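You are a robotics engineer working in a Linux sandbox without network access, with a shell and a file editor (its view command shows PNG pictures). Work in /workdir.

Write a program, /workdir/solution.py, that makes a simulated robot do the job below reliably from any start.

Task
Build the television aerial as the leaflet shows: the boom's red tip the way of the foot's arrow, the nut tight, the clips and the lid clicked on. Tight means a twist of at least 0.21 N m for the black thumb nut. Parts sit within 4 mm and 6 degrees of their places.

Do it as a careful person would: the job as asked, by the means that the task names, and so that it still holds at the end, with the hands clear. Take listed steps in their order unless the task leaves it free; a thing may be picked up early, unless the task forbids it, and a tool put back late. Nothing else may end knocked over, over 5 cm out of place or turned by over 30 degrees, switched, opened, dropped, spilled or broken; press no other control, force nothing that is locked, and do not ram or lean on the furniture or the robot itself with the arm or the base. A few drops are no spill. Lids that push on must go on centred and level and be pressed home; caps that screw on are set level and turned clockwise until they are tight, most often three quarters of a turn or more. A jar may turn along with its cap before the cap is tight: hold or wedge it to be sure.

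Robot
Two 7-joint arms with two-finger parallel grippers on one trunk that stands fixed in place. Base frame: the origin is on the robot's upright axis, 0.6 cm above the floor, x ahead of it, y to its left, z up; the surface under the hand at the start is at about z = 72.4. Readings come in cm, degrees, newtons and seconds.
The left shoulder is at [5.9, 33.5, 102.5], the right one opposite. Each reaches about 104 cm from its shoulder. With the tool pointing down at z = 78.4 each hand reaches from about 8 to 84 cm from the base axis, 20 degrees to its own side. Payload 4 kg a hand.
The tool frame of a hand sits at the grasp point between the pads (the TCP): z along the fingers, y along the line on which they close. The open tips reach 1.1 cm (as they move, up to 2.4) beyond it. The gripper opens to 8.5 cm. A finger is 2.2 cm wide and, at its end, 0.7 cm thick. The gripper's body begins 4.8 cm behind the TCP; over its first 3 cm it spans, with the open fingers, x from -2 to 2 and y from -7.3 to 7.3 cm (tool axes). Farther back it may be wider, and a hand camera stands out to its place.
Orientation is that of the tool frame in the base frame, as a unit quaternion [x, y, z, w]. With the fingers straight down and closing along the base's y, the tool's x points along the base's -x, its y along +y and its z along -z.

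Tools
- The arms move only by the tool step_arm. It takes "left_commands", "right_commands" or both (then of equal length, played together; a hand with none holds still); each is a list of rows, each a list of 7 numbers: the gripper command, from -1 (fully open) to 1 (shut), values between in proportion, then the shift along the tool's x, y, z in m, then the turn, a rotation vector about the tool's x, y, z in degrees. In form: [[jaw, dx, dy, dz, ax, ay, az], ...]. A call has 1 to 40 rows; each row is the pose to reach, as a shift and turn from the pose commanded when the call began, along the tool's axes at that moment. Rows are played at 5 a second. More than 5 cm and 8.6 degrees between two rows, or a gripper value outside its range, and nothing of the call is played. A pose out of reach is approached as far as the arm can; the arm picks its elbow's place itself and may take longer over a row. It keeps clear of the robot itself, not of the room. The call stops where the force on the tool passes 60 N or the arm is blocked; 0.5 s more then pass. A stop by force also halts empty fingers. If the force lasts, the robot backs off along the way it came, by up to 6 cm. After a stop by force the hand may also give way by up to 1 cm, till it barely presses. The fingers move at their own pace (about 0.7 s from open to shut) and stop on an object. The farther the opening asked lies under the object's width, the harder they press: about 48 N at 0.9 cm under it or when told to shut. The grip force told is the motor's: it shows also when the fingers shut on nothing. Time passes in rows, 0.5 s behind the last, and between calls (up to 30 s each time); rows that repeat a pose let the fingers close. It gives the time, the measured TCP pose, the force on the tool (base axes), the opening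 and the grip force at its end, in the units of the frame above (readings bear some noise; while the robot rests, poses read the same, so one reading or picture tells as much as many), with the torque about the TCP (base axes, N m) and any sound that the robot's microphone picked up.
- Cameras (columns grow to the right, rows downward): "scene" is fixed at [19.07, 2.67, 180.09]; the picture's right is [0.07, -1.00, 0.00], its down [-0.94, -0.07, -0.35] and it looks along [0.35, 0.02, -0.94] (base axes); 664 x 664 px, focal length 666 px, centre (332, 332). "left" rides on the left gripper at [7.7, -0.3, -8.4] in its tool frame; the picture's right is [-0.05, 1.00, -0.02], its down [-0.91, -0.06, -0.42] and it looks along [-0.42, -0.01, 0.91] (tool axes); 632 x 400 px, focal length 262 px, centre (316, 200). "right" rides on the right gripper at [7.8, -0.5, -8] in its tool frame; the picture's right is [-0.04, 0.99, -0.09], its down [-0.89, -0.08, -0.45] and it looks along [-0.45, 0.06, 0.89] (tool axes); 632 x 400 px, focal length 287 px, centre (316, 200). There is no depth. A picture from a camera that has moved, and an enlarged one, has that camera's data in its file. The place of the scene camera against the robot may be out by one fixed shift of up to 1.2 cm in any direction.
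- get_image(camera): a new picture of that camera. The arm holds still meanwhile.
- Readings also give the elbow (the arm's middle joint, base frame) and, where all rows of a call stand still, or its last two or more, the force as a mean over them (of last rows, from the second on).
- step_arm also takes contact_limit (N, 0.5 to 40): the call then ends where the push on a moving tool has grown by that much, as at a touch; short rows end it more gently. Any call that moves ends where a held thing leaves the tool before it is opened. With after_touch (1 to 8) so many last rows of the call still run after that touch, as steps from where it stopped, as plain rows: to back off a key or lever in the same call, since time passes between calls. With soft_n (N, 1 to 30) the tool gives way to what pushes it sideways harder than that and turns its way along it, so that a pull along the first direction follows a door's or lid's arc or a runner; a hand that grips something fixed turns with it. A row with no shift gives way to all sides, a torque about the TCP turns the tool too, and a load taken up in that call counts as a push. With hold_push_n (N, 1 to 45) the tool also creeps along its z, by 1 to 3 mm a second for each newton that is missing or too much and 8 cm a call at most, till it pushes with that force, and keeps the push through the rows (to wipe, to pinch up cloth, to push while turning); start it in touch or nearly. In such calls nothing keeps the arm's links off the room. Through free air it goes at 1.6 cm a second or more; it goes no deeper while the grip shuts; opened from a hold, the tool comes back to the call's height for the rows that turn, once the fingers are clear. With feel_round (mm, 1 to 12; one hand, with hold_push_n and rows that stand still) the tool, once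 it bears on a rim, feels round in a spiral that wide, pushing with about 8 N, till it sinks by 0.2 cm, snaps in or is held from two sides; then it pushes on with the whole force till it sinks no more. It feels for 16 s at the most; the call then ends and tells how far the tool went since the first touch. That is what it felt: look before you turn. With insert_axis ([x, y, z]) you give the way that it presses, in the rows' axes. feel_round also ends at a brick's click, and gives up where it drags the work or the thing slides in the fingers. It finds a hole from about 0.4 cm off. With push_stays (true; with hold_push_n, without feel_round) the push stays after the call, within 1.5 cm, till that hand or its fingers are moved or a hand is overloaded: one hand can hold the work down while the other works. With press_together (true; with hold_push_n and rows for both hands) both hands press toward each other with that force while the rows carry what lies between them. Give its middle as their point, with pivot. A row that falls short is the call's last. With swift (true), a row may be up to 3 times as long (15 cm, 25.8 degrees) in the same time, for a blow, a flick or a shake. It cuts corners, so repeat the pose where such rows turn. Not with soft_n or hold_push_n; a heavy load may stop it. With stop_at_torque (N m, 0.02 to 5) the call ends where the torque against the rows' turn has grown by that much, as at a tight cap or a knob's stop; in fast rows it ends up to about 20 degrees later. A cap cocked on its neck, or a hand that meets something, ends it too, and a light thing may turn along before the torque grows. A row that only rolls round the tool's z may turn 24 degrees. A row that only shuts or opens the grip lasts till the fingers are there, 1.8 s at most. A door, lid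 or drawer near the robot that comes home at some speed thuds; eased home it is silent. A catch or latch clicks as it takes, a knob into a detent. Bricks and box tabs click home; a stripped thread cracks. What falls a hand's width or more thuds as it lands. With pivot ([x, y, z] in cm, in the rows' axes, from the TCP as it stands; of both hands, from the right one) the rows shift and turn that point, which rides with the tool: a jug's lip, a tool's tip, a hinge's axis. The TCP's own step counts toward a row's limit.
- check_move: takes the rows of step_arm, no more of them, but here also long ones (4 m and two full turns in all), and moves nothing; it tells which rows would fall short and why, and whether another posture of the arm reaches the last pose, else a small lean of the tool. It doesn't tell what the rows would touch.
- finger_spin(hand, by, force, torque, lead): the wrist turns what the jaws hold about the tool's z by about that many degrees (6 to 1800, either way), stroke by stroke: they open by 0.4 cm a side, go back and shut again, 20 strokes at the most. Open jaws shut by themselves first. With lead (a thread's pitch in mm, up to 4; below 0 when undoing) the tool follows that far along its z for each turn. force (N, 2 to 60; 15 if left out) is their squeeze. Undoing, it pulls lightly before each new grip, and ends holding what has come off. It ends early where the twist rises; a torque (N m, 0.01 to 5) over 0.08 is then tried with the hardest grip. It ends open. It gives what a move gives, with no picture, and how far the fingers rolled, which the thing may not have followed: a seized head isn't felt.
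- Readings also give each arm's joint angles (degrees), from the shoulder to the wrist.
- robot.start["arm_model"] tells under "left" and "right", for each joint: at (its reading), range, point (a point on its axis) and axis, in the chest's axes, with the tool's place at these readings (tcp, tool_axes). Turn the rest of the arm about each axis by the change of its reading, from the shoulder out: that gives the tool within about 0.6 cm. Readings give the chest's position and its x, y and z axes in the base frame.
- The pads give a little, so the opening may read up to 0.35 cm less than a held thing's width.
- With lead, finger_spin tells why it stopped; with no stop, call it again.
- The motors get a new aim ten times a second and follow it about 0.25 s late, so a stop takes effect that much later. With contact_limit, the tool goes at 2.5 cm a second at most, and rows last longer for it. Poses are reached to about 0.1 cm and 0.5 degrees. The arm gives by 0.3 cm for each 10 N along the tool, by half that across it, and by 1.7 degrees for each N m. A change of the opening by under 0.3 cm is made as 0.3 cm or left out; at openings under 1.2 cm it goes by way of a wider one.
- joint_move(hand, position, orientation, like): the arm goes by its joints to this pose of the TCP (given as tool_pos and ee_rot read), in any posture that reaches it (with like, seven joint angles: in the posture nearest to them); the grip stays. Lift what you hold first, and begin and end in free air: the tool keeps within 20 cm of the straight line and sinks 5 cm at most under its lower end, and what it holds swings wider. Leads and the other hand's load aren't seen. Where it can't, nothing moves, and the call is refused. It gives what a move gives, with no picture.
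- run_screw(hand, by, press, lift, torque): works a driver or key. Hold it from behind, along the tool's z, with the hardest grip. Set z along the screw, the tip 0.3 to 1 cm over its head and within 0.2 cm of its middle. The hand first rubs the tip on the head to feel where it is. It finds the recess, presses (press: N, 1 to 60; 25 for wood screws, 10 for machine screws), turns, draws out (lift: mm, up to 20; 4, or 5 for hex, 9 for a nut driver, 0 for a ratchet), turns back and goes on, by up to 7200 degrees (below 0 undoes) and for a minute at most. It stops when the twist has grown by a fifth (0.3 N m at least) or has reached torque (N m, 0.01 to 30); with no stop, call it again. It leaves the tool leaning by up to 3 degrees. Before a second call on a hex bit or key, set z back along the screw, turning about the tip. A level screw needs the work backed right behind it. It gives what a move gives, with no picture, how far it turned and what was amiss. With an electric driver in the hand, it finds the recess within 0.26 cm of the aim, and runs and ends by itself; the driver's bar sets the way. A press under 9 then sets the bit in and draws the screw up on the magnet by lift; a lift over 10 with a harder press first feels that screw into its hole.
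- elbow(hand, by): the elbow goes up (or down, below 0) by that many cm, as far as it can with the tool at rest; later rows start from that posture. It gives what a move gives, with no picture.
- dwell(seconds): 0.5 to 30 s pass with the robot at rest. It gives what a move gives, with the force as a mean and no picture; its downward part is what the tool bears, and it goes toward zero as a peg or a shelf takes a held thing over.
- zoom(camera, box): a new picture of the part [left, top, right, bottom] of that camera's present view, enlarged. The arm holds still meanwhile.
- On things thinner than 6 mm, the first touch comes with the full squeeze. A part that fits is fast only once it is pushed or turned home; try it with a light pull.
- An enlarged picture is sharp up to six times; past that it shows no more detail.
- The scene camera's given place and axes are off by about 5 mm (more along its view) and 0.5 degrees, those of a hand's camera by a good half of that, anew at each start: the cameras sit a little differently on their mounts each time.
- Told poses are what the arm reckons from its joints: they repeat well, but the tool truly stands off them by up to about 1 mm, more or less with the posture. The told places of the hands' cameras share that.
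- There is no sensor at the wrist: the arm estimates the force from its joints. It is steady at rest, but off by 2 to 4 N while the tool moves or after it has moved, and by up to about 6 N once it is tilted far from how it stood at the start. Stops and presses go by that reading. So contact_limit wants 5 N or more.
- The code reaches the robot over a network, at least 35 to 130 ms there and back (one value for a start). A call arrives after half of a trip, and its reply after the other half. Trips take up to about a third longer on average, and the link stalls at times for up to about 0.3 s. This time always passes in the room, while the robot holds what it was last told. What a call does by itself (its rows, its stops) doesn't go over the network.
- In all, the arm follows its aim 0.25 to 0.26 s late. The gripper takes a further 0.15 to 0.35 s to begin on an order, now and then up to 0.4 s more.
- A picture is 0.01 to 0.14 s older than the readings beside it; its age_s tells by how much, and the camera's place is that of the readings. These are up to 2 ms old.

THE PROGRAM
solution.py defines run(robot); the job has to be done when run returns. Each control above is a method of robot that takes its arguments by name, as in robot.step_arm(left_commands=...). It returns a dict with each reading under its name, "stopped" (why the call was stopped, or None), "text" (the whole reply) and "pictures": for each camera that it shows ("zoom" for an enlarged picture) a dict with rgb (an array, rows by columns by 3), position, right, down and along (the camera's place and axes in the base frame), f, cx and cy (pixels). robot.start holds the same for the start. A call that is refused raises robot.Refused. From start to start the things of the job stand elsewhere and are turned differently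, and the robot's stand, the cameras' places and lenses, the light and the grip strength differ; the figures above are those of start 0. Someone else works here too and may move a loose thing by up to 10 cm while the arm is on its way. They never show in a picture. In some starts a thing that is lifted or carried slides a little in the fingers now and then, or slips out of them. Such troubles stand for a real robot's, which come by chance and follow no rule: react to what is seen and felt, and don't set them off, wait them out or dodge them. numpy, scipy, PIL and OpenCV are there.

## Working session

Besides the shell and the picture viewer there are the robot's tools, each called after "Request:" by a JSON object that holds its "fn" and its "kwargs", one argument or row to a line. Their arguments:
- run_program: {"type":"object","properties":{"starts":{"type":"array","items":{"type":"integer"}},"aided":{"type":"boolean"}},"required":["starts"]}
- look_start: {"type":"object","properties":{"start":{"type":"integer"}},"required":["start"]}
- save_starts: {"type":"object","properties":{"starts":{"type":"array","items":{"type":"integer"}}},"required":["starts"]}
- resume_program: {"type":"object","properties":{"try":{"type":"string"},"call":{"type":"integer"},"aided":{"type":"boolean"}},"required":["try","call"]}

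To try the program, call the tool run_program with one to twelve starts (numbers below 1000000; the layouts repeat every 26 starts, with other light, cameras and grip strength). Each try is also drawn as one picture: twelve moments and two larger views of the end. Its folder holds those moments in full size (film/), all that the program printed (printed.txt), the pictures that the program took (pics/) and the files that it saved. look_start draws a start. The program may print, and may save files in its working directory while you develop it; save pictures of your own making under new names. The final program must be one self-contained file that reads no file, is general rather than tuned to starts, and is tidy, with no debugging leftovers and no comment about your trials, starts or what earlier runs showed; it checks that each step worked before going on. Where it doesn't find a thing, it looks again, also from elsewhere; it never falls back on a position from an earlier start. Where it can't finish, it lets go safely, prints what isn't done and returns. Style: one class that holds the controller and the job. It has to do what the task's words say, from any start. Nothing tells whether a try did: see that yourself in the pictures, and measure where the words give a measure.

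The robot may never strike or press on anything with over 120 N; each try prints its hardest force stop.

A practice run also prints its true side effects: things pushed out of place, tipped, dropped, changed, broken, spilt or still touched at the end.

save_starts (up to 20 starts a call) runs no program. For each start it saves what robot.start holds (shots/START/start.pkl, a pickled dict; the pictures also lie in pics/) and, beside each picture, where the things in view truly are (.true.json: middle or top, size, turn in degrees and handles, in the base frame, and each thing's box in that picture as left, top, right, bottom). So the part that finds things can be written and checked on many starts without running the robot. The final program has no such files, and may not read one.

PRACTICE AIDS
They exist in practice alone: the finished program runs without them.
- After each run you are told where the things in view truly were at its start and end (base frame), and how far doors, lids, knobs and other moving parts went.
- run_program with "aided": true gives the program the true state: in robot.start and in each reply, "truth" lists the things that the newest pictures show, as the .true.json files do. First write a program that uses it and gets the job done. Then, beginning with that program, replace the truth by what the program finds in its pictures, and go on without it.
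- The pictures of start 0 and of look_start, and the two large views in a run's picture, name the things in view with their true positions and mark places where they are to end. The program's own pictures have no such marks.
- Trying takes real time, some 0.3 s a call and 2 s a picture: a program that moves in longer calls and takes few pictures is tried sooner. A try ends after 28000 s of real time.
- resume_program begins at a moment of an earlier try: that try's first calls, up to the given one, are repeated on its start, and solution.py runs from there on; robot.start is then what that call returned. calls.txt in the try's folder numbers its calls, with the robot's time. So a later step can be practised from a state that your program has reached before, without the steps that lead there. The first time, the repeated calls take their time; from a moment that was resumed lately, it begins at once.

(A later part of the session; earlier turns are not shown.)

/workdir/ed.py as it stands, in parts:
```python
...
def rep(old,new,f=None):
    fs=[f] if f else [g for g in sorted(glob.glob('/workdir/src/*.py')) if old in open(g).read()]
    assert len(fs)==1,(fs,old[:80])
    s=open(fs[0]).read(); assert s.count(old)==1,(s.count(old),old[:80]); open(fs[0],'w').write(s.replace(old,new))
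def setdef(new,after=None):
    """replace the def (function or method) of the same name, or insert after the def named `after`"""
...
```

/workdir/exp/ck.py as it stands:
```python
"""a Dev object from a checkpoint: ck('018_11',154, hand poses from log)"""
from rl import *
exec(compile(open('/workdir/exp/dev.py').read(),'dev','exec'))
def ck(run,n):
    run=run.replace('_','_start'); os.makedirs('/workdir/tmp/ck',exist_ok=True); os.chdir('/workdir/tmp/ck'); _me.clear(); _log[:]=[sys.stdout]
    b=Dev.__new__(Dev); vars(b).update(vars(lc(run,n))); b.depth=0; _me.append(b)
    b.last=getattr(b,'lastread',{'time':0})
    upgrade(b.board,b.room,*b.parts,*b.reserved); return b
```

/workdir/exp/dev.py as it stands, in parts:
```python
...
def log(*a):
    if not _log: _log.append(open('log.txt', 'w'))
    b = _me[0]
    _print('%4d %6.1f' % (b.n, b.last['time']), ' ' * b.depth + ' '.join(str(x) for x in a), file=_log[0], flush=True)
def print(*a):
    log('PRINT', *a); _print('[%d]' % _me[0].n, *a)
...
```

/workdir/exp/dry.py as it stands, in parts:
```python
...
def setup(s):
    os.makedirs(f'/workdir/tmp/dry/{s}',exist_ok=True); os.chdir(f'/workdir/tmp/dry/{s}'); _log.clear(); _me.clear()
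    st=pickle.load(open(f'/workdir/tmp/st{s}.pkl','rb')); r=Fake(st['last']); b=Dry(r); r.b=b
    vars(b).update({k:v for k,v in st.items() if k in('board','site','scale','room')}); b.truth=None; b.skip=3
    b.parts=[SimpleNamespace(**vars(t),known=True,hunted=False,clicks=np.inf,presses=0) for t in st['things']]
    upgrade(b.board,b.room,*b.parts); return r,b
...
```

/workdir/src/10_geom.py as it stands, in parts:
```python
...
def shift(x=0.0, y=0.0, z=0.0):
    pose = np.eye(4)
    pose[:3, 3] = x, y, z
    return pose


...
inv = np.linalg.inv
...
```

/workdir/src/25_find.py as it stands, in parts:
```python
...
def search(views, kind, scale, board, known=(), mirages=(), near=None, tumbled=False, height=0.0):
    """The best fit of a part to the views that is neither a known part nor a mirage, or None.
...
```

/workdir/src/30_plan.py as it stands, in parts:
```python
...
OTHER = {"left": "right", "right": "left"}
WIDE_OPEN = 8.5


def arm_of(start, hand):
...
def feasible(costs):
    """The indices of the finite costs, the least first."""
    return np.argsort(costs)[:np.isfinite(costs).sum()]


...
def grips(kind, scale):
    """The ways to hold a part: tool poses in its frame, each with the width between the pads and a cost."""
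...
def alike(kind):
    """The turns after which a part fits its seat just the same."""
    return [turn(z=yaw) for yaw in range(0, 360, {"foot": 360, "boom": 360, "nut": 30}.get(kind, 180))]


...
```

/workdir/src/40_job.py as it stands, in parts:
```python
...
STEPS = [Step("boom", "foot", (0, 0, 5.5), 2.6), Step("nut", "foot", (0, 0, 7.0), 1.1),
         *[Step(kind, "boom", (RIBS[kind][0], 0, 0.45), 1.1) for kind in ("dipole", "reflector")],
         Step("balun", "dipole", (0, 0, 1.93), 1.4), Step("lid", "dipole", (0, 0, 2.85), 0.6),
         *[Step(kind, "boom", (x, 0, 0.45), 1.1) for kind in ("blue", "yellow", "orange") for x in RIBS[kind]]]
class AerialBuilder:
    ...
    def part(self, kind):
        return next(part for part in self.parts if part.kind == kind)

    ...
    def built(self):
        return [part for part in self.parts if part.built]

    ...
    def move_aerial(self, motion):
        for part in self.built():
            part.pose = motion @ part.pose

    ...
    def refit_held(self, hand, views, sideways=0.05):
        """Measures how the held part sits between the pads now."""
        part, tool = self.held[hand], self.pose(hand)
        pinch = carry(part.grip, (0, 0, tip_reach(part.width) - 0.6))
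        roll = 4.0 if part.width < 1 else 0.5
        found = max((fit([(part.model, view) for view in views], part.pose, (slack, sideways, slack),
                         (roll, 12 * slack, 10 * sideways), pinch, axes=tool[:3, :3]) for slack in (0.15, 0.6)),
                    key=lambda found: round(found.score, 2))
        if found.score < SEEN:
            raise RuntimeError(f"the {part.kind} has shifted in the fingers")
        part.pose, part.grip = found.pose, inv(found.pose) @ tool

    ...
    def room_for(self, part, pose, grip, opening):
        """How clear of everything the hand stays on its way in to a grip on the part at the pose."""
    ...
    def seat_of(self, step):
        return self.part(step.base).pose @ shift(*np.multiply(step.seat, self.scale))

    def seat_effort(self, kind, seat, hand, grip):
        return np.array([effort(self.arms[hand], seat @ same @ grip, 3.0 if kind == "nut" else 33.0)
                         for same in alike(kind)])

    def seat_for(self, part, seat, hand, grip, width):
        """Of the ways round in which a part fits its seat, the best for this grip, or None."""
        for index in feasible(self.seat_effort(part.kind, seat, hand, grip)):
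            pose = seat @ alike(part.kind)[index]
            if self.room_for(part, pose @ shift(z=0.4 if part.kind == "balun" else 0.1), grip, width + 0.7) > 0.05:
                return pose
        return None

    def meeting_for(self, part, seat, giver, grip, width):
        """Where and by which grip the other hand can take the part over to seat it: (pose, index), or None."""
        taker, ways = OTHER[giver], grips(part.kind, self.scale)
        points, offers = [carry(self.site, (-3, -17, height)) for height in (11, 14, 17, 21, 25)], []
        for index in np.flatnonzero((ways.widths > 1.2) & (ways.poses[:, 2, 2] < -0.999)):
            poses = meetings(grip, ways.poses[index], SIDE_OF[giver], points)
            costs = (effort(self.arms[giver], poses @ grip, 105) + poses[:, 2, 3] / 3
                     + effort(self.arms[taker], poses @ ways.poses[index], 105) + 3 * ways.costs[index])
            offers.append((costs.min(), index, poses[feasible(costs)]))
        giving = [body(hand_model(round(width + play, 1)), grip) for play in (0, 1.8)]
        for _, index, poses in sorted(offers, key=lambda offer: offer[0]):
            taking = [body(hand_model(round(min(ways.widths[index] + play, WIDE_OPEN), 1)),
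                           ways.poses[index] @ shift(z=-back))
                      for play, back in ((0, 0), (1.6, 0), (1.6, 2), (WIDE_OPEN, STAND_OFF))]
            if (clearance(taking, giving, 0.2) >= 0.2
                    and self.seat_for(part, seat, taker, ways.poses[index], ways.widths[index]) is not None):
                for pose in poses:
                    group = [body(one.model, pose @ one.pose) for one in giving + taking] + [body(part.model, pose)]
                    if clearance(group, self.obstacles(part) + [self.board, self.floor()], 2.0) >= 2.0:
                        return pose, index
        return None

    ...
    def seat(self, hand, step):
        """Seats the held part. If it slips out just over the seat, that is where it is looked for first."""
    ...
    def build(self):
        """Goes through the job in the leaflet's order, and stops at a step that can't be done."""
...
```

```bash
cd /workdir; awk '$1>=345 && $1<=390' runs/020_start3/log.txt | grep -v " \. \|CHECKP\|> travel" | sed -E 's/ +/ /g; s/, /,/g' | cut -c1-170 | sed -n '1,200p' | awk '/> install blue@-3.4/{p=1} p' | head -48; echo -----;  awk '$1>=470 && $1<=500' runs/020_start4/log.txt | grep -v " \. \|CHECKP\|> travel" | sed -E 's/ +/ /g; s/, /,/g' | cut -c1-170 | awk '/> install orange/{p=1} p' | head -40
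```

```text
 363 747.8 > install blue@-3.4
 363 747.8 > bring blue@-3.4
 363 747.8 > fetch blue P(35.43 -0.48 78.46 y95.4 t0.2)
 363 747.8 > plan_fetch blueP(70.38 -32.71 73.68 y142.2 t88.1) P(35.43 -0.48 78.46 y95.4 t0.2)
 363 747.8 > plan_grip blueP(70.38 -32.71 73.68 y142.2 t88.1) f f
 363 747.8 > uncover blueP(70.38 -32.71 73.68 y142.2 t88.1)
 363 747.8 > plan_fetch blueP(70.38 -32.71 73.68 y142.2 t88.1) P(35.43 -0.48 78.46 y95.4 t0.2)
 363 747.8 > plan_grip blueP(70.38 -32.71 73.68 y142.2 t88.1) f f
 363 747.8 > move_aside blueP(70.38 -32.71 73.68 y142.2 t88.1)
 363 747.8 > uncover blueP(70.38 -32.71 73.68 y142.2 t88.1) 0
 363 747.8 > pick_up blueP(70.38 -32.71 73.68 y142.2 t88.1) f
 363 747.8 > take blueP(70.38 -32.71 73.68 y142.2 t88.1) f
 363 747.8 > plan_grip blueP(70.38 -32.71 73.68 y142.2 t88.1)
 363 747.8 < plan_grip [right 64 3.75] cpu 0.1
 364 753.2 > inspect right blueP(70.38 -32.71 73.68 y142.2 t88.1)
 366 753.2 refit blueP(70.47 -32.69 73.72 y142.5 t87.1) True sc 0.87 n304 mv [0.09 0.02 0.04] 1.1 ERR [ 0.04 -0.03 0.09] yaw 142.5/-101.0 tilt 87.1/88 z [72.3,75.1]
 366 753.2 refit orangeP(72.02 -19.17 73.61 y50.3 t0.4) True sc 0.79 n89 mv [0.01 0.01 0.06] 0.3 ERR [-0.07 -0.07 0.03] yaw 50.3/50.0 tilt 0.4/0 z [73.6,76.4]
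 366 753.2 > close_on right blueP(70.47 -32.69 73.72 y142.5 t87.1) 64 3.75
 369 760.8 < take right cpu 0.2
 370 763.6 < pick_up right cpu 0.3
 370 763.6 > set_down right
 370 763.6 > free_place right
 370 763.6 < free_place P(63.06 -25.16 74.38 y139.5 t90.0) cpu 0.2
 372 768.4 > let_go right
 374 771.6 > pick_up blueP(62.99 -25.17 74.41 y139.4 t89.8) f
 374 771.6 > take blueP(62.99 -25.17 74.41 y139.4 t89.8) f
 374 771.6 > plan_fetch blueP(62.99 -25.17 74.41 y139.4 t89.8) P(35.43 -0.48 78.46 y95.4 t0.2)
 374 771.6 > plan_grip blueP(62.99 -25.17 74.41 y139.4 t89.8) f f
 374 771.6 RAISE no way to grip the blue
 374 771.6 PRINT setback: no way to grip the blue
 374 771.6 > recover
 374 771.6 > free_hands
 375 786.9 > install blue@-3.4
 375 786.9 > bring blue@-3.4
 375 786.9 > fetch blue P(35.43 -0.48 78.46 y95.4 t0.2)
 375 786.9 > plan_fetch blueP(62.99 -25.17 74.41 y139.4 t89.8) P(35.43 -0.48 78.46 y95.4 t0.2)
 375 786.9 > plan_grip blueP(62.99 -25.17 74.41 y139.4 t89.8) f f
 375 786.9 > uncover blueP(62.99 -25.17 74.41 y139.4 t89.8)
 375 786.9 > plan_grip blueP(62.99 -25.17 74.41 y139.4 t89.8)
 375 786.9 < plan_grip [right 3108 2.22] cpu 0.0
 375 786.9 > plan_grip blueP(62.99 -25.17 74.41 y139.4 t89.8)
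 375 786.9 < plan_grip [right 3108 2.22] cpu 0.0
 375 786.9 > plan_grip blueP(62.99 -25.17 74.41 y139.4 t89.8)
 375 786.9 < plan_grip [right 3108 2.22] cpu 0.0
 375 786.9 > plan_fetch blueP(62.99 -25.17 74.41 y139.4 t89.8) P(35.43 -0.48 78.46 y95.4 t0.2)
 375 786.9 > plan_grip blueP(62.99 -25.17 74.41 y139.4 t89.8) f f
 375 786.9 > move_aside blueP(62.99 -25.17 74.41 y139.4 t89.8)
 375 786.9 > uncover blueP(62.99 -25.17 74.41 y139.4 t89.8) 0
-----
 484 1065.8 > install orange@13.2
 484 1065.8 > bring orange@13.2
 484 1065.8 > fetch orange P(40.57 16.53 80.20 y95.8 t0.2)
 484 1065.8 > plan_fetch orangeP(80.69 -6.57 75.55 y-123.8 t90.6) P(40.57 16.53 80.20 y95.8 t0.2)
 484 1065.8 > plan_grip orangeP(80.69 -6.57 75.55 y-123.8 t90.6) f f
 484 1065.8 < plan_grip [right 8155 2.29] cpu 0.1
 484 1065.8 < plan_fetch [right 8155 2.29] cpu 0.1
 484 1065.8 > uncover orangeP(80.69 -6.57 75.55 y-123.8 t90.6)
 484 1065.8 > plan_fetch orangeP(80.69 -6.57 75.55 y-123.8 t90.6) P(40.57 16.53 80.20 y95.8 t0.2)
 484 1065.8 > plan_grip orangeP(80.69 -6.57 75.55 y-123.8 t90.6) f f
 484 1065.8 < plan_grip [right 8155 2.29] cpu 0.1
 484 1065.8 < plan_fetch [right 8155 2.29] cpu 0.1
 484 1065.8 > pick_up orangeP(80.69 -6.57 75.55 y-123.8 t90.6) f
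 484 1065.8 > take orangeP(80.69 -6.57 75.55 y-123.8 t90.6) f
 484 1065.8 > plan_fetch orangeP(80.69 -6.57 75.55 y-123.8 t90.6) P(40.57 16.53 80.20 y95.8 t0.2)
 484 1065.8 > plan_grip orangeP(80.69 -6.57 75.55 y-123.8 t90.6) f f
 484 1065.8 < plan_grip [right 8155 2.29] cpu 0.1
 484 1065.8 < plan_fetch [right 8155 2.29] cpu 0.1
 486 1077.2 > inspect right orangeP(80.69 -6.57 75.55 y-123.8 t90.6)
 488 1077.2 refit orangeP(80.95 -6.76 75.64 y-124.1 t91.8) True sc 0.84 n262 mv [ 0.26 -0.19 0.09] 1.8 ERR [ 0.18 -0.05 -0. ] yaw -124.1/-124.0 tilt 91.8/90 z [74.8,76.4]
 488 1077.2 > plan_fetch orangeP(80.95 -6.76 75.64 y-124.1 t91.8) P(40.57 16.53 80.20 y95.8 t0.2)
 488 1077.2 > plan_grip orangeP(80.95 -6.76 75.64 y-124.1 t91.8) f f
 488 1077.2 RAISE no way to grip the orange
 488 1077.2 PRINT setback: no way to grip the orange
 488 1077.2 > recover
 488 1077.2 > free_hands
 489 1079.3 > install orange@13.2
 489 1079.3 > bring orange@13.2
 489 1079.3 > fetch orange P(40.57 16.53 80.20 y95.8 t0.2)
 489 1079.3 > plan_fetch orangeP(80.95 -6.76 75.64 y-124.1 t91.8) P(40.57 16.53 80.20 y95.8 t0.2)
 489 1079.3 > plan_grip orangeP(80.95 -6.76 75.64 y-124.1 t91.8) f f
 489 1079.3 > plan_fetch orangeP(72.51 -18.10 75.77 y96.8 t89.6) P(40.57 16.53 80.20 y95.8 t0.2)
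 489 1079.3 > plan_grip orangeP(72.51 -18.10 75.77 y96.8 t89.6) f f
 489 1079.3 < plan_grip [right 9828 2.29] cpu 0.1
 489 1079.3 < plan_fetch [right 9828 2.29] cpu 0.1
 489 1079.3 > uncover orangeP(72.51 -18.10 75.77 y96.8 t89.6)
 489 1079.3 > plan_fetch orangeP(72.51 -18.10 75.77 y96.8 t89.6) P(40.57 16.53 80.20 y95.8 t0.2)
 489 1079.3 > plan_grip orangeP(72.51 -18.10 75.77 y96.8 t89.6) f f
 489 1079.3 < plan_grip [right 9828 2.29] cpu 0.1
 489 1079.3 < plan_fetch [right 9828 2.29] cpu 0.1
```

```bash
cd /workdir/exp && cat > /tmp/d.py <<'E'
import sys; sys.path.insert(0,'/workdir/exp')
from ck import *
from builtins import print
b=ck('020_3',374); p=[q for q in b.parts if q.kind=='blue' and not q.built][0]; seat=b.seat_of(STEPS[7]); W=grips('blue',b.scale)
print(b.scale)
for q in b.built(): print(q.kind,(inv(b.part('boom').pose)@q.pose)[:3,3]/b.scale)
for i in np.flatnonzero((W.widths>1.2)&(W.poses[:,2,2]<-.999)):
    print(i,W.poses[i][:3,3],[round(b.room_for(p,seat@shift(z=.1),W.poses[i],W.widths[i]+pl),3) for pl in (.7,.5,.3,0)])
E
OMP_NUM_THREADS=1 python3 /tmp/d.py; cd ..; ./lg.sh 020_start8 232 285 200 | grep -v "overlook\|> take\|> pick_up" | awk '/> seat .* reflector/{p=1} p' | sed -E 's/ J \[.*E \[[^]]*\]//' | head -60
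```

```text
0.952
foot [-0.13 -0.03 -5.38]
boom [ 0. -0.  0.]
blue [-7.63  0.05  0.47]
dipole [-12.83   0.01   0.62]
lid [-12.81  -0.06   3.53]
reflector [-18.5    0.03   0.5 ]
nut [-0.1   0.01  1.5 ]
balun [-12.76  -0.02   2.69]
24 [-0.   0.   4.1] [np.float64(-0.286), np.float64(-0.294), np.float64(-0.3), -1.0]
25 [-0.    0.    4.39] [np.float64(-0.0), np.float64(-0.008), np.float64(-0.014), -1.0]
26 [-0.    0.    4.58] [np.float64(0.023), np.float64(0.123), np.float64(0.176), -1.0]
27 [-0.   0.   4.1] [np.float64(-0.286), np.float64(-0.294), np.float64(-0.3), -1.0]
28 [-0.    0.    4.39] [np.float64(-0.0), np.float64(-0.008), np.float64(-0.014), -1.0]
29 [-0.    0.    4.58] [np.float64(0.023), np.float64(0.123), np.float64(0.176), -1.0]
 240 533.0 > seat left reflector@-18.5
 240 533.0 > lower_into left reflector@-18.5
 241 534.6 . joint l 0 T(62.29 49.56 88.99 y2 l-0,0) F [-3.3,-1.0,0.0] Tz 0.01 w 0.76 g 41.7 
 242 539.0 . joint l 0 T(42.66 -15.15 88.95 y4 l0,-0) F [-0.5,-0.2,0.4] Tz 0.05 w 0.76 g 41.9 
 243 540.0 . joint l 0 T(42.65 -15.21 85.97 y4 l0,-0) F [-0.5,0.6,-1.0] Tz -0.1 w 0.76 g 41.8 
 243 540.0 > look_at_seat left reflector@-18.5
 245 540.0 refit_held reflectorP(40.32 -15.39 82.13 y94.1 t2.5) sc 0.72 n64 mv [ 0.06 0. -0.05] 1.9 sc 0.73 n71 mv [0.29 0.02 0.1 ] 2.6 ERR [ 0.36 -0.02 0.09] yaw 94.1/94.0 tilt 2.5/1 z [82.0,85.0]
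 245 540.0 refit_aerial sc 0.85 n488 mv [ 0.07 -0.02 -0.12] 0.1 [ERR [ 0.11 -0.01 -0.02] yaw 94.3/94.0 tilt 0.3/0 z [78.7,80.6]]
 245 540.0 refit boomP(38.74 2.71 78.65 y94.2 t0.3) True sc 0.81 n78 mv [ 0. 0.01 -0.01] 0.1 ERR [ 0.12 -0.01 -0.03] yaw 94.2/94.0 tilt 0.3/0 z [78.7,80.6]
 246 541.9 . l 4 T(42.53 -15.05 84.39 y4 l-2,-0) F [-2.2,-0.2,0.1] Tz 0.0 w 0.76 g 41.7 
 247 543.6 . l 13 {contact_limit: 7.0} T(42.52 -15.08 84.35 y4 l-2,-1) F [1.1,1.4,-0.2] Tz 0.07 w 0.76 g 41.9 STOP row 5 (left hand): touch 
 248 545.0 . l 4 T(42.55 -15.12 85.66 y4 l-2,-1) F [-1.9,1.3,-0.1] Tz -0.03 w 0.76 g 42.2 
 249 545.9 . joint l 0 T(42.55 -15.11 85.64 y4 l-2,-1) F [-1.9,1.3,-0.1] Tz -0.01 w 0.76 g 41.4 
 249 545.9 > look_at_seat left reflector@-18.5
 251 545.9 refit_held reflectorP(40.00 -15.36 82.00 y94.4 t1.0) sc 0.74 n68 mv [-0.06 -0.01 0.09] 0.6 sc 0.74 n67 mv [0.11 0.01 0.3 ] 5.0 ERR [ 0.32 -0.07 0.06] yaw 94.4/94.0 tilt 1.0/5 z [81.1,85.7]
 251 545.9 refit_aerial sc 0.86 n452 mv [-0.03 0.02 -0.02] 0.1 [ERR [ 0.08 0.01 -0.04] yaw 94.2/94.0 tilt 0.4/0 z [78.7,80.6]]
 251 545.9 refit boomP(38.71 2.71 78.66 y94.2 t0.4) True sc 0.80 n95 mv [ 0.01 -0.01 0.02] 0.0 ERR [ 0.1 0. -0.02] yaw 94.2/94.0 tilt 0.4/0 z [78.7,80.6]
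 252 547.1 . l 1 T(42.50 -15.08 84.33 y4 l-2,-1) F [-0.7,-1.3,-0.5] Tz -0.16 w 0.76 g 41.8 
 253 549.1 . l 13 {contact_limit: 7.0} T(42.65 -15.42 84.16 y4 l-1,-2) F [1.5,-1.3,0.6] Tz -0.15 w 0.76 g 41.8 STOP row 7 (left hand): touch 
 254 550.5 . l 4 T(42.70 -15.46 85.58 y4 l-1,-2) F [-1.0,1.6,0.0] Tz 0.0 w 0.76 g 41.6 
 255 551.4 . joint l 0 T(42.54 -15.08 85.59 y4 l-2,-1) F [-0.5,-1.6,1.9] Tz 0.0 w 0.76 g 42.2 
 255 551.4 > look_at_seat left reflector@-18.5
 257 551.4 refit_held reflectorP(39.90 -15.34 82.15 y94.6 t2.7) sc 0.71 n59 mv [-0.14 0.03 0.22] 2.7 sc 0.71 n56 mv [0.16 0.03 0.58] 7.6 ERR [ 0.25 -0.19 0. ] yaw 94.6/93.0 tilt 2.7/15 z [80.5,86.8]
 257 551.4 refit_aerial sc 0.88 n448 mv [-0.06 0.02 -0.05] 0.2 [ERR [ 0.1 0.03 -0.05] yaw 94.0/94.0 tilt 0.4/0 z [78.7,80.6]]
 257 551.4 refit boomP(38.69 2.77 78.62 y94.0 t0.5) True sc 0.83 n103 mv [-0.03 0.03 -0.01] 0.1 ERR [ 0.07 0.06 -0.06] yaw 94.0/94.0 tilt 0.5/0 z [78.7,80.6]
 258 552.7 . l 1 T(42.54 -15.03 84.18 y4 l-0,-3) F [0.9,-1.0,2.7] Tz -0.04 w 0.76 g 42.0 
 259 554.4 . l 13 {contact_limit: 7.0} T(42.54 -15.09 84.15 y3 l0,-3) F [0.5,-1.4,1.4] Tz -0.01 w 0.73 g 42.3 STOP row 5 (left hand): touch 
 260 555.2 . l 1 T(42.53 -14.94 85.38 y3 l0,-3) F [-0.9,-0.6,-1.5] Tz -0.03 w 0.73 g 41.6 
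 261 556.0 . joint l 0 T(42.48 -14.97 85.34 y4 l-0,-3) F [0.0,-0.4,-0.3] Tz -0.09 w 0.73 g 41.9 
 261 556.0 > look_at_seat left reflector@-18.5
 263 556.0 refit_held reflectorP(39.92 -15.30 82.18 y93.4 t9.2) sc 0.64 n48 mv [-0.09 -0.02 0.11] 1.2 sc 0.71 n46 mv [-0.01 -0. 0.35] 9.0 ERR [ 0.45 -0.15 0.12] yaw 93.4/91.0 tilt 9.2/17 z [80.0,87.1]
 263 556.0 refit_aerial sc 0.87 n399 mv [-0.04 0.02 -0.02] 0.1 [ERR [ 0.06 0.08 -0.07] yaw 93.9/94.0 tilt 0.5/0 z [78.7,80.6]]
 263 556.0 refit boomP(38.69 2.79 78.61 y93.8 t0.5) True sc 0.78 n77 mv [ 0.01 -0. -0. ] 0.1 ERR [ 0.07 0.08 -0.08] yaw 93.8/94.0 tilt 0.5/0 z [78.7,80.6]
 264 557.9 . l 4 T(41.95 -15.21 84.40 y4 l9,-1) F [-1.8,-1.8,6.0] Tz 0.02 w 0.73 g 41.4 
 265 559.5 . l 14 {contact_limit: 7.0} T(41.97 -15.24 84.35 y4 l9,-0) F [0.3,-1.0,1.0] Tz 0.04 w 0.73 g 42.2 STOP row 5 (left hand): touch 
 266 560.4 . l 1 T(42.03 -15.11 85.26 y4 l9,-0) F [0.4,-1.7,-1.1] Tz -0.12 w 0.73 g 41.7 
 266 560.4 RAISE the reflector doesnt go into its seat
 266 560.4 PRINT setback: the reflector doesnt go into its seat
 266 560.4 > recover
 266 560.4 > free_hands
 267 562.0 . l 5 T(42.01 -15.10 88.32 y4 l9,-0) F [-0.6,-0.3,-0.3] Tz -0.13 w 0.73 g 41.4 
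 267 562.0 > set_down left
 267 562.0 > free_place left
 267 562.0 < free_place P(64.12 8.28 74.20 y93.8 t0.0)
 268 564.7 . joint l 0 T(66.14 8.53 87.22 y4 l9,-1) F [0.4,1.2,0.1] Tz 0.09 w 0.73 g 41.7 
 269 565.9 . joint l 0 T(66.13 8.55 80.21 y4 l9,-1) F [-2.5,0.2,0.6] Tz -0.09 w 0.73 g 41.6 
 270 568.5 . l 10 {contact_limit: 6.0} T(66.21 8.47 77.87 y4 l9,-1) F [-1.7,-0.4,4.1] Tz 0.08 w 0.73 g 41.7 
 270 568.5 > let_go left
 271 570.4 . l 2 T(66.20 8.47 77.87 y4 l9,-1) F [-0.6,-1.0,-0.1] Tz 0.11 w 2.01 g 0.0 
 272 572.2 . l 6 T(65.20 8.58 84.05 y4 l9,-1) F [0.5,0.6,-2.3] Tz -0.15 w 2.01 g 0.1 
 272 572.2 > install reflector@-18.5
 272 572.2 > bring reflector@-18.5
 272 572.2 > fetch reflector P(39.90 -15.28 78.89 y93.8 t0.5)
 273 574.0 . joint l 0 T(64.20 8.28 85.05 y4 l0,-0) F [-1.0,0.4,0.6] Tz -0.1 w 2.01 g 0.0 
 273 574.0 > inspect left reflectorP(64.18 8.22 74.34 y93.7 t0.4)
 274 575.8 . l 2 T(64.19 8.29 85.00 y4 l0,-0) F [-0.2,0.9,-0.5] Tz -0.05 w 8.51 g 0.0 
 276 575.8 refit reflectorP(63.82 8.93 74.22 y91.5 t0.7) True sc 0.79 n224 mv [-0.36 0.72 -0.12] 2.4 ERR [0.22 0.01 0.08] yaw 91.5/92.0 tilt 0.7/0 z [74.1,77.0]
 276 575.8 > close_on left reflectorP(63.82 8.93 74.22 y91.5 t0.7) 27 3.05
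 277 578.0 . l 2 T(64.19 8.29 85.01 y4 l0,-0) F [-0.2,0.8,-0.5] Tz -0.06 w 3.04 g 0.2 
 278 582.2 . l 18 {contact_limit: 6.0} T(63.80 8.85 78.36 y2 l-0,1) F [0.9,-0.8,-0.4] Tz -0.08 w 3.04 g 0.1 
```

```bash
cd /workdir; cat > lg.sh <<'E'
#!/bin/bash
# lg.sh RUN_S from to [width] : log lines in a call range, compact (J=1 keeps the joints)
r=${1/_start/_}; r=${r/_/_start}
awk -v a=$2 -v b=$3 '$1>=a && $1<=b' /workdir/runs/$r/log.txt | grep -v "plan_\|> aim\|< aim\|> feel\|> travel\|CHECKP\|look_at\|uncover\|overlook\|[<>] take \|pick_up\|> bring\|> lower_into\|PRINT\|> free_hands\|> let_go" | sed -E 's/ +/ /g; s/, /,/g; s/step_ //; s/ cpu 0\.[0-9]//; s/\x27//g; s/^ ?([0-9]+) [0-9.]+/\1/; s/ Tz [-0-9.]+//; s/contact_limit: //; s/ \((left|right) hand\)//' | ( [ -n "$J" ] && cat || sed -E 's/ J \[.*E \[[^]]*\]//' ) | cut -c1-${4:-190}
E
./lg.sh 020_11 412 470 | awk '/> install blue/{p=1} p' | grep -v "refit_aerial\|refit boom" | head -70
```

```text
421 > install blue@-3.4
421 > fetch blue P(44.58 6.03 79.14 y88.1 t0.2)
422 . joint r 0 T(59.57 -26.37 84.12 y-14 l-0,1) F [0.3,0.1,2.7] w 8.48 g 0.0 
422 > inspect right blueP(56.76 -25.55 73.58 y75.5 t0.5)
424 refit blueP(56.72 -25.60 73.59 y75.8 t0.4) True sc 0.82 n224 mv [-0.05 -0.04 0.01] 0.7 ERR [ 0.03 -0.09 -0.03] yaw 75.8/-105.0 tilt 0.4/0 z [73.6,76.8]
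424 refit yellowP(57.23 -35.47 74.46 y116.8 t90.9) True sc 0.80 n137 mv [-0.03 -0.02 0.02] 0.4 ERR [ 0.02 -0.06 0.03] yaw 116.8/117.0 tilt 90.9/90 z [73.6,75.3]
424 refit orangeP(59.34 -21.72 73.58 y73.0 t1.2) True sc 0.74 n134 mv [-0.07 -0.07 0.01] 0.7 ERR [-0.05 -0.09 -0.04] yaw 73.0/-107.0 tilt 1.2/0 z [73.6,76.8]
424 > close_on right blueP(56.72 -25.60 73.59 y75.8 t0.4) 167 2.30
425 . r 2 T(59.55 -26.34 84.12 y-14 l-0,0) F [-1.5,0.1,3.6] w 2.3 g 0.1 
426 . r 17 {6.0} T(59.51 -26.33 77.63 y-14 l-0,0) F [0.4,0.0,1.4] w 2.3 g 0.1 
427 . r 2 T(59.51 -26.33 77.64 y-14 l-0,0) F [0.7,0.3,1.6] w 0.83 g 43.5 
428 . r 11 {10.0} T(59.51 -26.28 81.72 y-14 l-0,0) F [-0.4,-1.9,1.5] w 0.83 g 43.4 
428 < fetch right
428 > seat right blue@-3.4
429 . joint r 0 T(59.53 -26.27 92.21 y-14 l-0,0) F [0.4,1.4,1.2] w 0.83 g 43.7 
430 . joint r 0 T(47.39 5.94 92.15 y-2 l-0,0) F [-0.2,-2.4,1.4] w 0.83 g 43.7 
431 . joint r 0 T(47.46 5.88 86.14 y-2 l-0,0) F [-0.9,0.6,1.1] w 0.83 g 43.8 
433 refit_held blueP(44.77 5.98 82.21 y88.3 t2.7) sc 0.69 n75 mv [0.01 0. 0.02] 2.0 sc 0.71 n76 mv [ 0.19 -0.03 0.12] 2.7 ERR [ 0.21 -0.07 0.08] yaw 88.3/-92.0 tilt 2.7/2 z [82.1,85.3]
434 . r 1 T(47.41 6.07 84.66 y-2 l-3,-1) F [0.5,0.1,1.7] w 0.83 g 43.8 
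435 . r 13 {7.0} T(47.52 5.96 83.25 y-2 l-3,-1) F [2.7,-0.6,3.5] w 0.83 g 43.3 STOP row 12: touch 
436 . r 5 T(47.43 6.05 85.86 y-2 l-3,-1) F [0.5,-1.1,1.4] w 0.83 g 43.3 
437 . joint r 0 T(47.43 6.03 85.89 y-2 l-3,-1) F [2.2,-0.2,0.9] w 0.83 g 44.2 
439 refit_held blueP(44.59 6.04 82.07 y87.9 t0.4) sc 0.67 n74 mv [ 0.01 -0.02 -0. ] 0.2 sc 0.67 n74 mv [ 0. -0.02 -0.01] 0.3 ERR [ 0.2 -0.07 0.05] yaw 87.9/-92.0 tilt 0.4/2 z [81.7,85.5]
440 . r 1 T(47.16 6.02 84.68 y-2 l-2,-0) F [-0.6,-0.4,2.3] w 0.83 g 44.5 
441 . r 13 {7.0} T(47.39 5.99 83.24 y-3 l-3,-1) F [1.7,-1.2,4.6] w 0.83 g 44.2 STOP row 11: touch 
442 . r 5 T(47.25 6.04 85.81 y-3 l-3,-1) F [0.1,0.0,0.6] w 0.83 g 44.0 
443 . joint r 0 T(47.26 6.05 85.80 y-3 l-3,-1) F [0.1,0.0,0.6] w 0.83 g 43.8 
445 refit_held blueP(44.41 6.08 81.99 y87.5 t0.4) sc 0.66 n74 mv [-0.01 -0. 0.01] 0.1 sc 0.66 n74 mv [-0.01 -0. 0.01] 0.1 ERR [ 0.12 -0.12 0.07] yaw 87.5/-93.0 tilt 0.4/2 z [81.6,85.4]
446 . r 1 T(47.02 6.02 84.63 y-3 l-3,-0) F [-1.7,0.2,2.4] w 0.83 g 43.4 
447 . r 13 {7.0} T(47.18 5.97 83.23 y-3 l-3,-0) F [-0.2,0.7,2.4] w 0.83 g 44.2 STOP row 12: touch 
448 . r 5 T(47.14 6.09 85.85 y-3 l-3,-0) F [0.5,-0.3,1.0] w 0.83 g 44.1 
449 . joint r 0 T(47.04 6.04 85.80 y-3 l-3,-0) F [-0.5,0.1,1.5] w 0.83 g 43.6 
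451 refit_held blueP(44.19 6.11 81.99 y87.2 t0.4) sc 0.67 n73 mv [-0.01 -0.02 0. ] 0.7 sc 0.67 n73 mv [-0.04 -0.01 -0.01] 0.7 ERR [ 0.2 -0.09 0.06] yaw 87.2/-93.0 tilt 0.4/2 z [81.6,85.4]
452 . r 1 T(46.93 6.02 84.68 y-4 l-3,0) F [-0.8,0.7,2.0] w 0.83 g 43.7 
453 . r 14 {7.0} T(47.09 5.95 83.23 y-4 l-3,0) F [2.1,-0.5,2.1] w 0.83 g 44.1 STOP row 12: touch 
454 . r 5 T(46.95 6.03 85.74 y-4 l-3,0) F [-1.4,0.1,0.8] w 0.83 g 43.3 
454 RAISE the blue doesnt go into its seat
454 > recover
455 . r 5 T(46.96 6.04 88.82 y-4 l-3,0) F [1.0,1.7,0.5] w 0.83 g 44.0 
455 > set_down right
455 > free_place right
455 < free_place P(60.72 -15.87 73.67 y86.7 t0.0)
456 . joint r 0 T(63.57 -16.02 86.95 y-4 l-2,-0) F [-1.0,1.5,1.0] w 0.83 g 43.7 
457 . joint r 0 T(63.58 -15.98 80.01 y-3 l-2,-0) F [-0.9,0.0,2.3] w 0.83 g 43.6 
458 . r 10 {6.0} T(63.50 -15.98 77.54 y-4 l-2,-0) F [-1.2,-0.5,6.9] w 0.83 g 43.7 
459 . r 2 T(63.48 -16.00 77.35 y-4 l-2,-0) F [-1.7,0.9,1.5] w 2.05 g 0.0 
460 . r 6 T(63.81 -15.93 83.84 y-4 l-2,-0) F [-1.0,-0.1,0.0] w 2.08 g 0.1 
460 > install blue@-3.4
460 > fetch blue P(44.08 6.14 79.03 y86.7 t0.6)
461 . joint r 0 T(63.49 -16.01 84.31 y-3 l-0,-0) F [-0.7,1.0,1.3] w 2.05 g 0.1 
461 > inspect right blueP(60.68 -15.89 73.71 y86.7 t0.1)
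462 . r 2 T(63.49 -16.01 84.28 y-3 l-0,-0) F [-0.7,1.0,1.3] w 8.51 g 0.0 
464 refit blueP(60.53 -15.82 73.68 y86.1 t0.3) True sc 0.83 n243 mv [-0.14 0.07 -0.03] 0.7 ERR [ 0.03 -0.03 0.05] yaw 86.1/-94.0 tilt 0.3/0 z [73.6,76.8]
464 refit yellowP(77.99 -17.10 74.51 y-100.1 t91.6) False sc 0.46 n14 mv [-0.01 0. -0. ] 0.0 ERR [-0.09 -0.05 0.07] yaw -100.1/-100.0 tilt 91.6/90 z [73.6,75.3]
464 refit orangeP(59.33 -21.70 73.57 y74.3 t1.5) True sc 0.68 n131 mv [-0.01 0.02 -0.01] 1.5 ERR [-0.04 -0.07 -0.05] yaw 74.3/-107.0 tilt 1.5/0 z [73.6,76.8]
464 > close_on right blueP(60.53 -15.82 73.68 y86.1 t0.3) 167 2.30
465 . r 2 T(63.49 -16.01 84.28 y-3 l-0,-0) F [-0.6,1.0,1.4] w 2.3 g 0.0 
466 . r 17 {6.0} T(63.41 -16.06 77.77 y-4 l0,0) F [-0.8,-1.4,2.5] w 2.3 g 0.1 
467 . r 2 T(63.40 -16.06 77.77 y-4 l0,0) F [-0.8,-1.5,2.5] w 0.83 g 44.0 
468 . r 11 {10.0} T(63.42 -16.05 81.76 y-4 l0,0) F [0.6,-1.3,1.1] w 0.83 g 43.3 
468 < fetch right cpu 1.0
468 > seat right blue@-3.4
469 . joint r 0 T(63.35 -16.07 89.08 y-4 l0,0) F [1.5,0.8,1.7] w 0.83 g 44.1 
470 . joint r 0 T(46.96 5.91 89.04 y-3 l-1,0) F [1.1,-1.1,1.2] w 0.83 g 43.9 
```

```bash
cd /workdir/exp && cat > /tmp/d.py <<'E'
import sys; sys.path.insert(0,'/workdir/exp')
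from ck import *
from builtins import print
import re
for s in (0,2,3,4,7,8,10,11,12):
    L=open(f'/workdir/runs/020_start{s}/log.txt').read()
    n=int(re.search(r'(\d+) +\S+ +CHECKPOINT 11',L).group(1))
    b=ck(f'020_{s}',n); p=[q for q in b.parts if q.kind=='blue' and not q.built][0]; seat=b.seat_of(STEPS[7]); W=grips('blue',b.scale)
    print(s,b.scale,*[(inv(b.part('boom').pose)@q.pose)[:3,3]/b.scale for q in b.built() if q.kind in('nut','blue')],
      *[np.array([b.room_for(p,seat@shift(z=.1),W.poses[i],W.widths[i]+pl) for pl in (.7,.3)]) for i in (25,26)])
E
OMP_NUM_THREADS=1 python3 /tmp/d.py; cd ..; for s in 0 2 4 7 10 12; do echo "== $s"; ./lg.sh 020_$s 300 700 | awk '/> install blue@-3.4/{p=1} /install yellow/{p=0} p' | grep -A1 "{7.0}\|> close_on" | grep "{7.0}\|close_on"; done
```

```text
0 1.015 [-7.61  0.    0.49] [-0.08  0.04  1.47] [-0.01 -0.02] [0.11 0.18]
2 0.992 [-7.6   0.02  0.52] [0.02 0.01 1.5 ] [-0.03 -0.05] [0.17 0.15]
3 0.952 [-7.63  0.05  0.47] [-0.1   0.01  1.5 ] [-0.   -0.01] [0.02 0.18]
4 1.04 [-7.63  0.03  0.49] [ 0.08 -0.02  1.5 ] [-0.06 -0.08] [0.14 0.13]
7 1.044 [-7.64  0.03  0.52] [0.04 0.06 1.49] [-0.05 -0.07] [0.16 0.14]
8 0.979 [-7.61  0.    0.55] [0.07 0.06 1.46] [0.02 0.01] [0.22 0.2 ]
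10 1.03 [-7.65  0.04  0.52] [0.05 0.05 1.48] [-0.04 -0.05] [0.17 0.15]
11 1.056 [-7.63  0.01  0.52] [-0.06  0.05  1.46] [-0.04 -0.06] [0.16 0.15]
12 1.002 [-7.65  0.05  0.48] [0.04 0.05 1.5 ] [-0.04 -0.05] [0.17 0.15]
== 0
369 > close_on left blueP(61.72 37.84 73.15 y93.3 t0.6) 167 2.27
380 . l 13 {7.0} T(37.99 -0.40 82.41 y1 l-1,1) F [1.5,-1.1,0.7] w 0.81 g 47.6 STOP row 13: touch [heard: snap]
== 2
379 > close_on right blueP(85.75 -26.14 74.38 y-159.8 t90.3) 9912 2.25
389 > close_on left blueP(62.24 -2.09 79.95 y115.0 t36.1) 29 3.17
402 . l 13 {7.0} T(44.49 -0.47 83.46 y2 l1,-0) F [-1.8,0.9,1.0] w 1.6 g 53.0 STOP row 13: touch 
== 4
369 > close_on right blueP(81.71 -29.13 75.07 y124.8 t93.8) 9829 2.29
379 > close_on left blueP(60.46 -1.10 81.58 y115.9 t41.9) 29 3.24
392 . l 13 {7.0} T(42.31 -0.71 85.20 y6 l1,-0) F [-1.2,-0.6,2.5] w 1.68 g 54.6 STOP row 13: touch 
== 7
377 > close_on right blueP(70.93 -29.36 74.47 y104.8 t1.4) 1847 2.29
388 . r 13 {7.0} T(33.79 -0.80 84.19 y5 l-0,-1) F [-0.1,0.9,0.1] w 0.8 g 68.6 STOP row 11: touch 
== 10
348 > close_on right blueP(79.18 -28.08 75.03 y-113.7 t90.2) 8148 2.28
361 > close_on left blueP(53.93 -2.61 81.07 y90.0 t44.7) 29 3.23
374 . l 13 {7.0} T(37.36 -0.75 84.41 y1 l0,-0) F [-0.6,-2.9,-1.9] w 1.64 g 29.5 STOP row 13: touch [heard: snap]
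== 12
364 > close_on right blueP(77.22 -38.35 74.31 y-110.2 t88.4) 8145 2.26
377 > close_on left blueP(54.69 -4.47 80.39 y64.1 t45.2) 29 3.18
390 . l 13 {7.0} T(39.63 -0.34 83.46 y-4 l1,0) F [1.9,1.3,-0.3] w 1.6 g 69.0 STOP row 13: touch 
```

```bash
cd /workdir && python3 - <<'E'
from ed import *
rep('''WIDE_OPEN = 8.5
''','''WIDE_OPEN = 8.5
FIRM = 1.0  # a narrower grip pinches a wire, round which the part can roll
''')
rep("roll = 4.0 if part.width < 1 else 0.5","roll = 0.5 if part.width > FIRM else 4.0")
rep("(ways.widths > 1.2) &","(ways.widths > FIRM) &")
setdef('''
    def seat_for(self, part, seat, hand, grip, width):
        """Of the ways round in which a part fits its seat, the best for this grip, or None."""
        lifted = shift(z=0.4 if part.kind == "balun" else 0.1)
        for index in feasible(self.seat_effort(part.kind, seat, hand, grip)):
            pose = seat @ alike(part.kind)[index]
            if width > FIRM and self.room_for(part, pose @ lifted, grip, width + 0.4) > 0.05 * (1 - self.setbacks):
                return pose
        return None
''')
E
cat > exp/dry2.py <<'E'
"""dry runs with the placed foot pushed away"""
from dry import *
import dry
from builtins import print
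for s in map(int,sys.argv[1:]):
  for d in ((-6,8),(-6,-8),(0,10),(0,-10),(6,8),(6,-8)):
    r,b=setup(s); pf=b.place_foot
    def place():
        pf(); b.move_aerial(shift(*d))
    b.place_foot=place
    t=time.time(); b.build(); print(s,d,b.site[:2,3],'stage',b.stage,'calls',b.n,'t %.0f cpu %.0f'%(r.t,time.time()-t),'lim',getattr(r,'lim',0),flush=True)
E
cd exp; export OMP_NUM_THREADS=1; (timeout 500 python3 dry2.py 3 > ../tmp/o1 2>&1 &  timeout 500 python3 dry2.py 2 > ../tmp/o2 2>&1; wait); cat ../tmp/o1 ../tmp/o2 | uniq -f1 | cut -c1-150
```

```text
setback: the left hand was held up on its way
the aerial is built
3 (-6, 8) [34.77  3.  ] stage 15 calls 323 t 923 cpu 16 lim 0
setback: the left hand was held up on its way
not done: nut, dipole, reflector, balun, lid, blue, blue, yellow, yellow, orange, orange
3 (-6, -8) [34.77  3.  ] stage 5 calls 112 t 258 cpu 6 lim 0
setback: no free way for the right hand
the aerial is built
3 (0, 10) [34.77  3.  ] stage 15 calls 322 t 875 cpu 15 lim 0
the aerial is built
3 (0, -10) [34.77  3.  ] stage 15 calls 314 t 888 cpu 13 lim 0
the aerial is built
3 (6, 8) [34.77  3.  ] stage 15 calls 312 t 845 cpu 13 lim 0
setback: no free way for the right hand
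not done: blue, blue, yellow, yellow, orange, orange
3 (6, -8) [34.77  3.  ] stage 10 calls 177 t 598 cpu 77 lim 0
setback: no way to grip the boom
not done: boom, nut, dipole, reflector, balun, lid, blue, blue, yellow, yellow, orange, orange
2 (-6, 8) [44.11  3.  ] stage 4 calls 39 t 93 cpu 55 lim 0
the aerial is built
2 (-6, -8) [44.11  3.  ] stage 15 calls 328 t 920 cpu 18 lim 0
the aerial is built
2 (0, 10) [44.11  3.  ] stage 15 calls 325 t 887 cpu 16 lim 0
the aerial is built
2 (0, -10) [44.11  3.  ] stage 15 calls 330 t 917 cpu 16 lim 0
setback: no way to grip the orange
not done: orange, orange
2 (6, 8) [44.11  3.  ] stage 14 calls 340 t 900 cpu 132 lim 0
```

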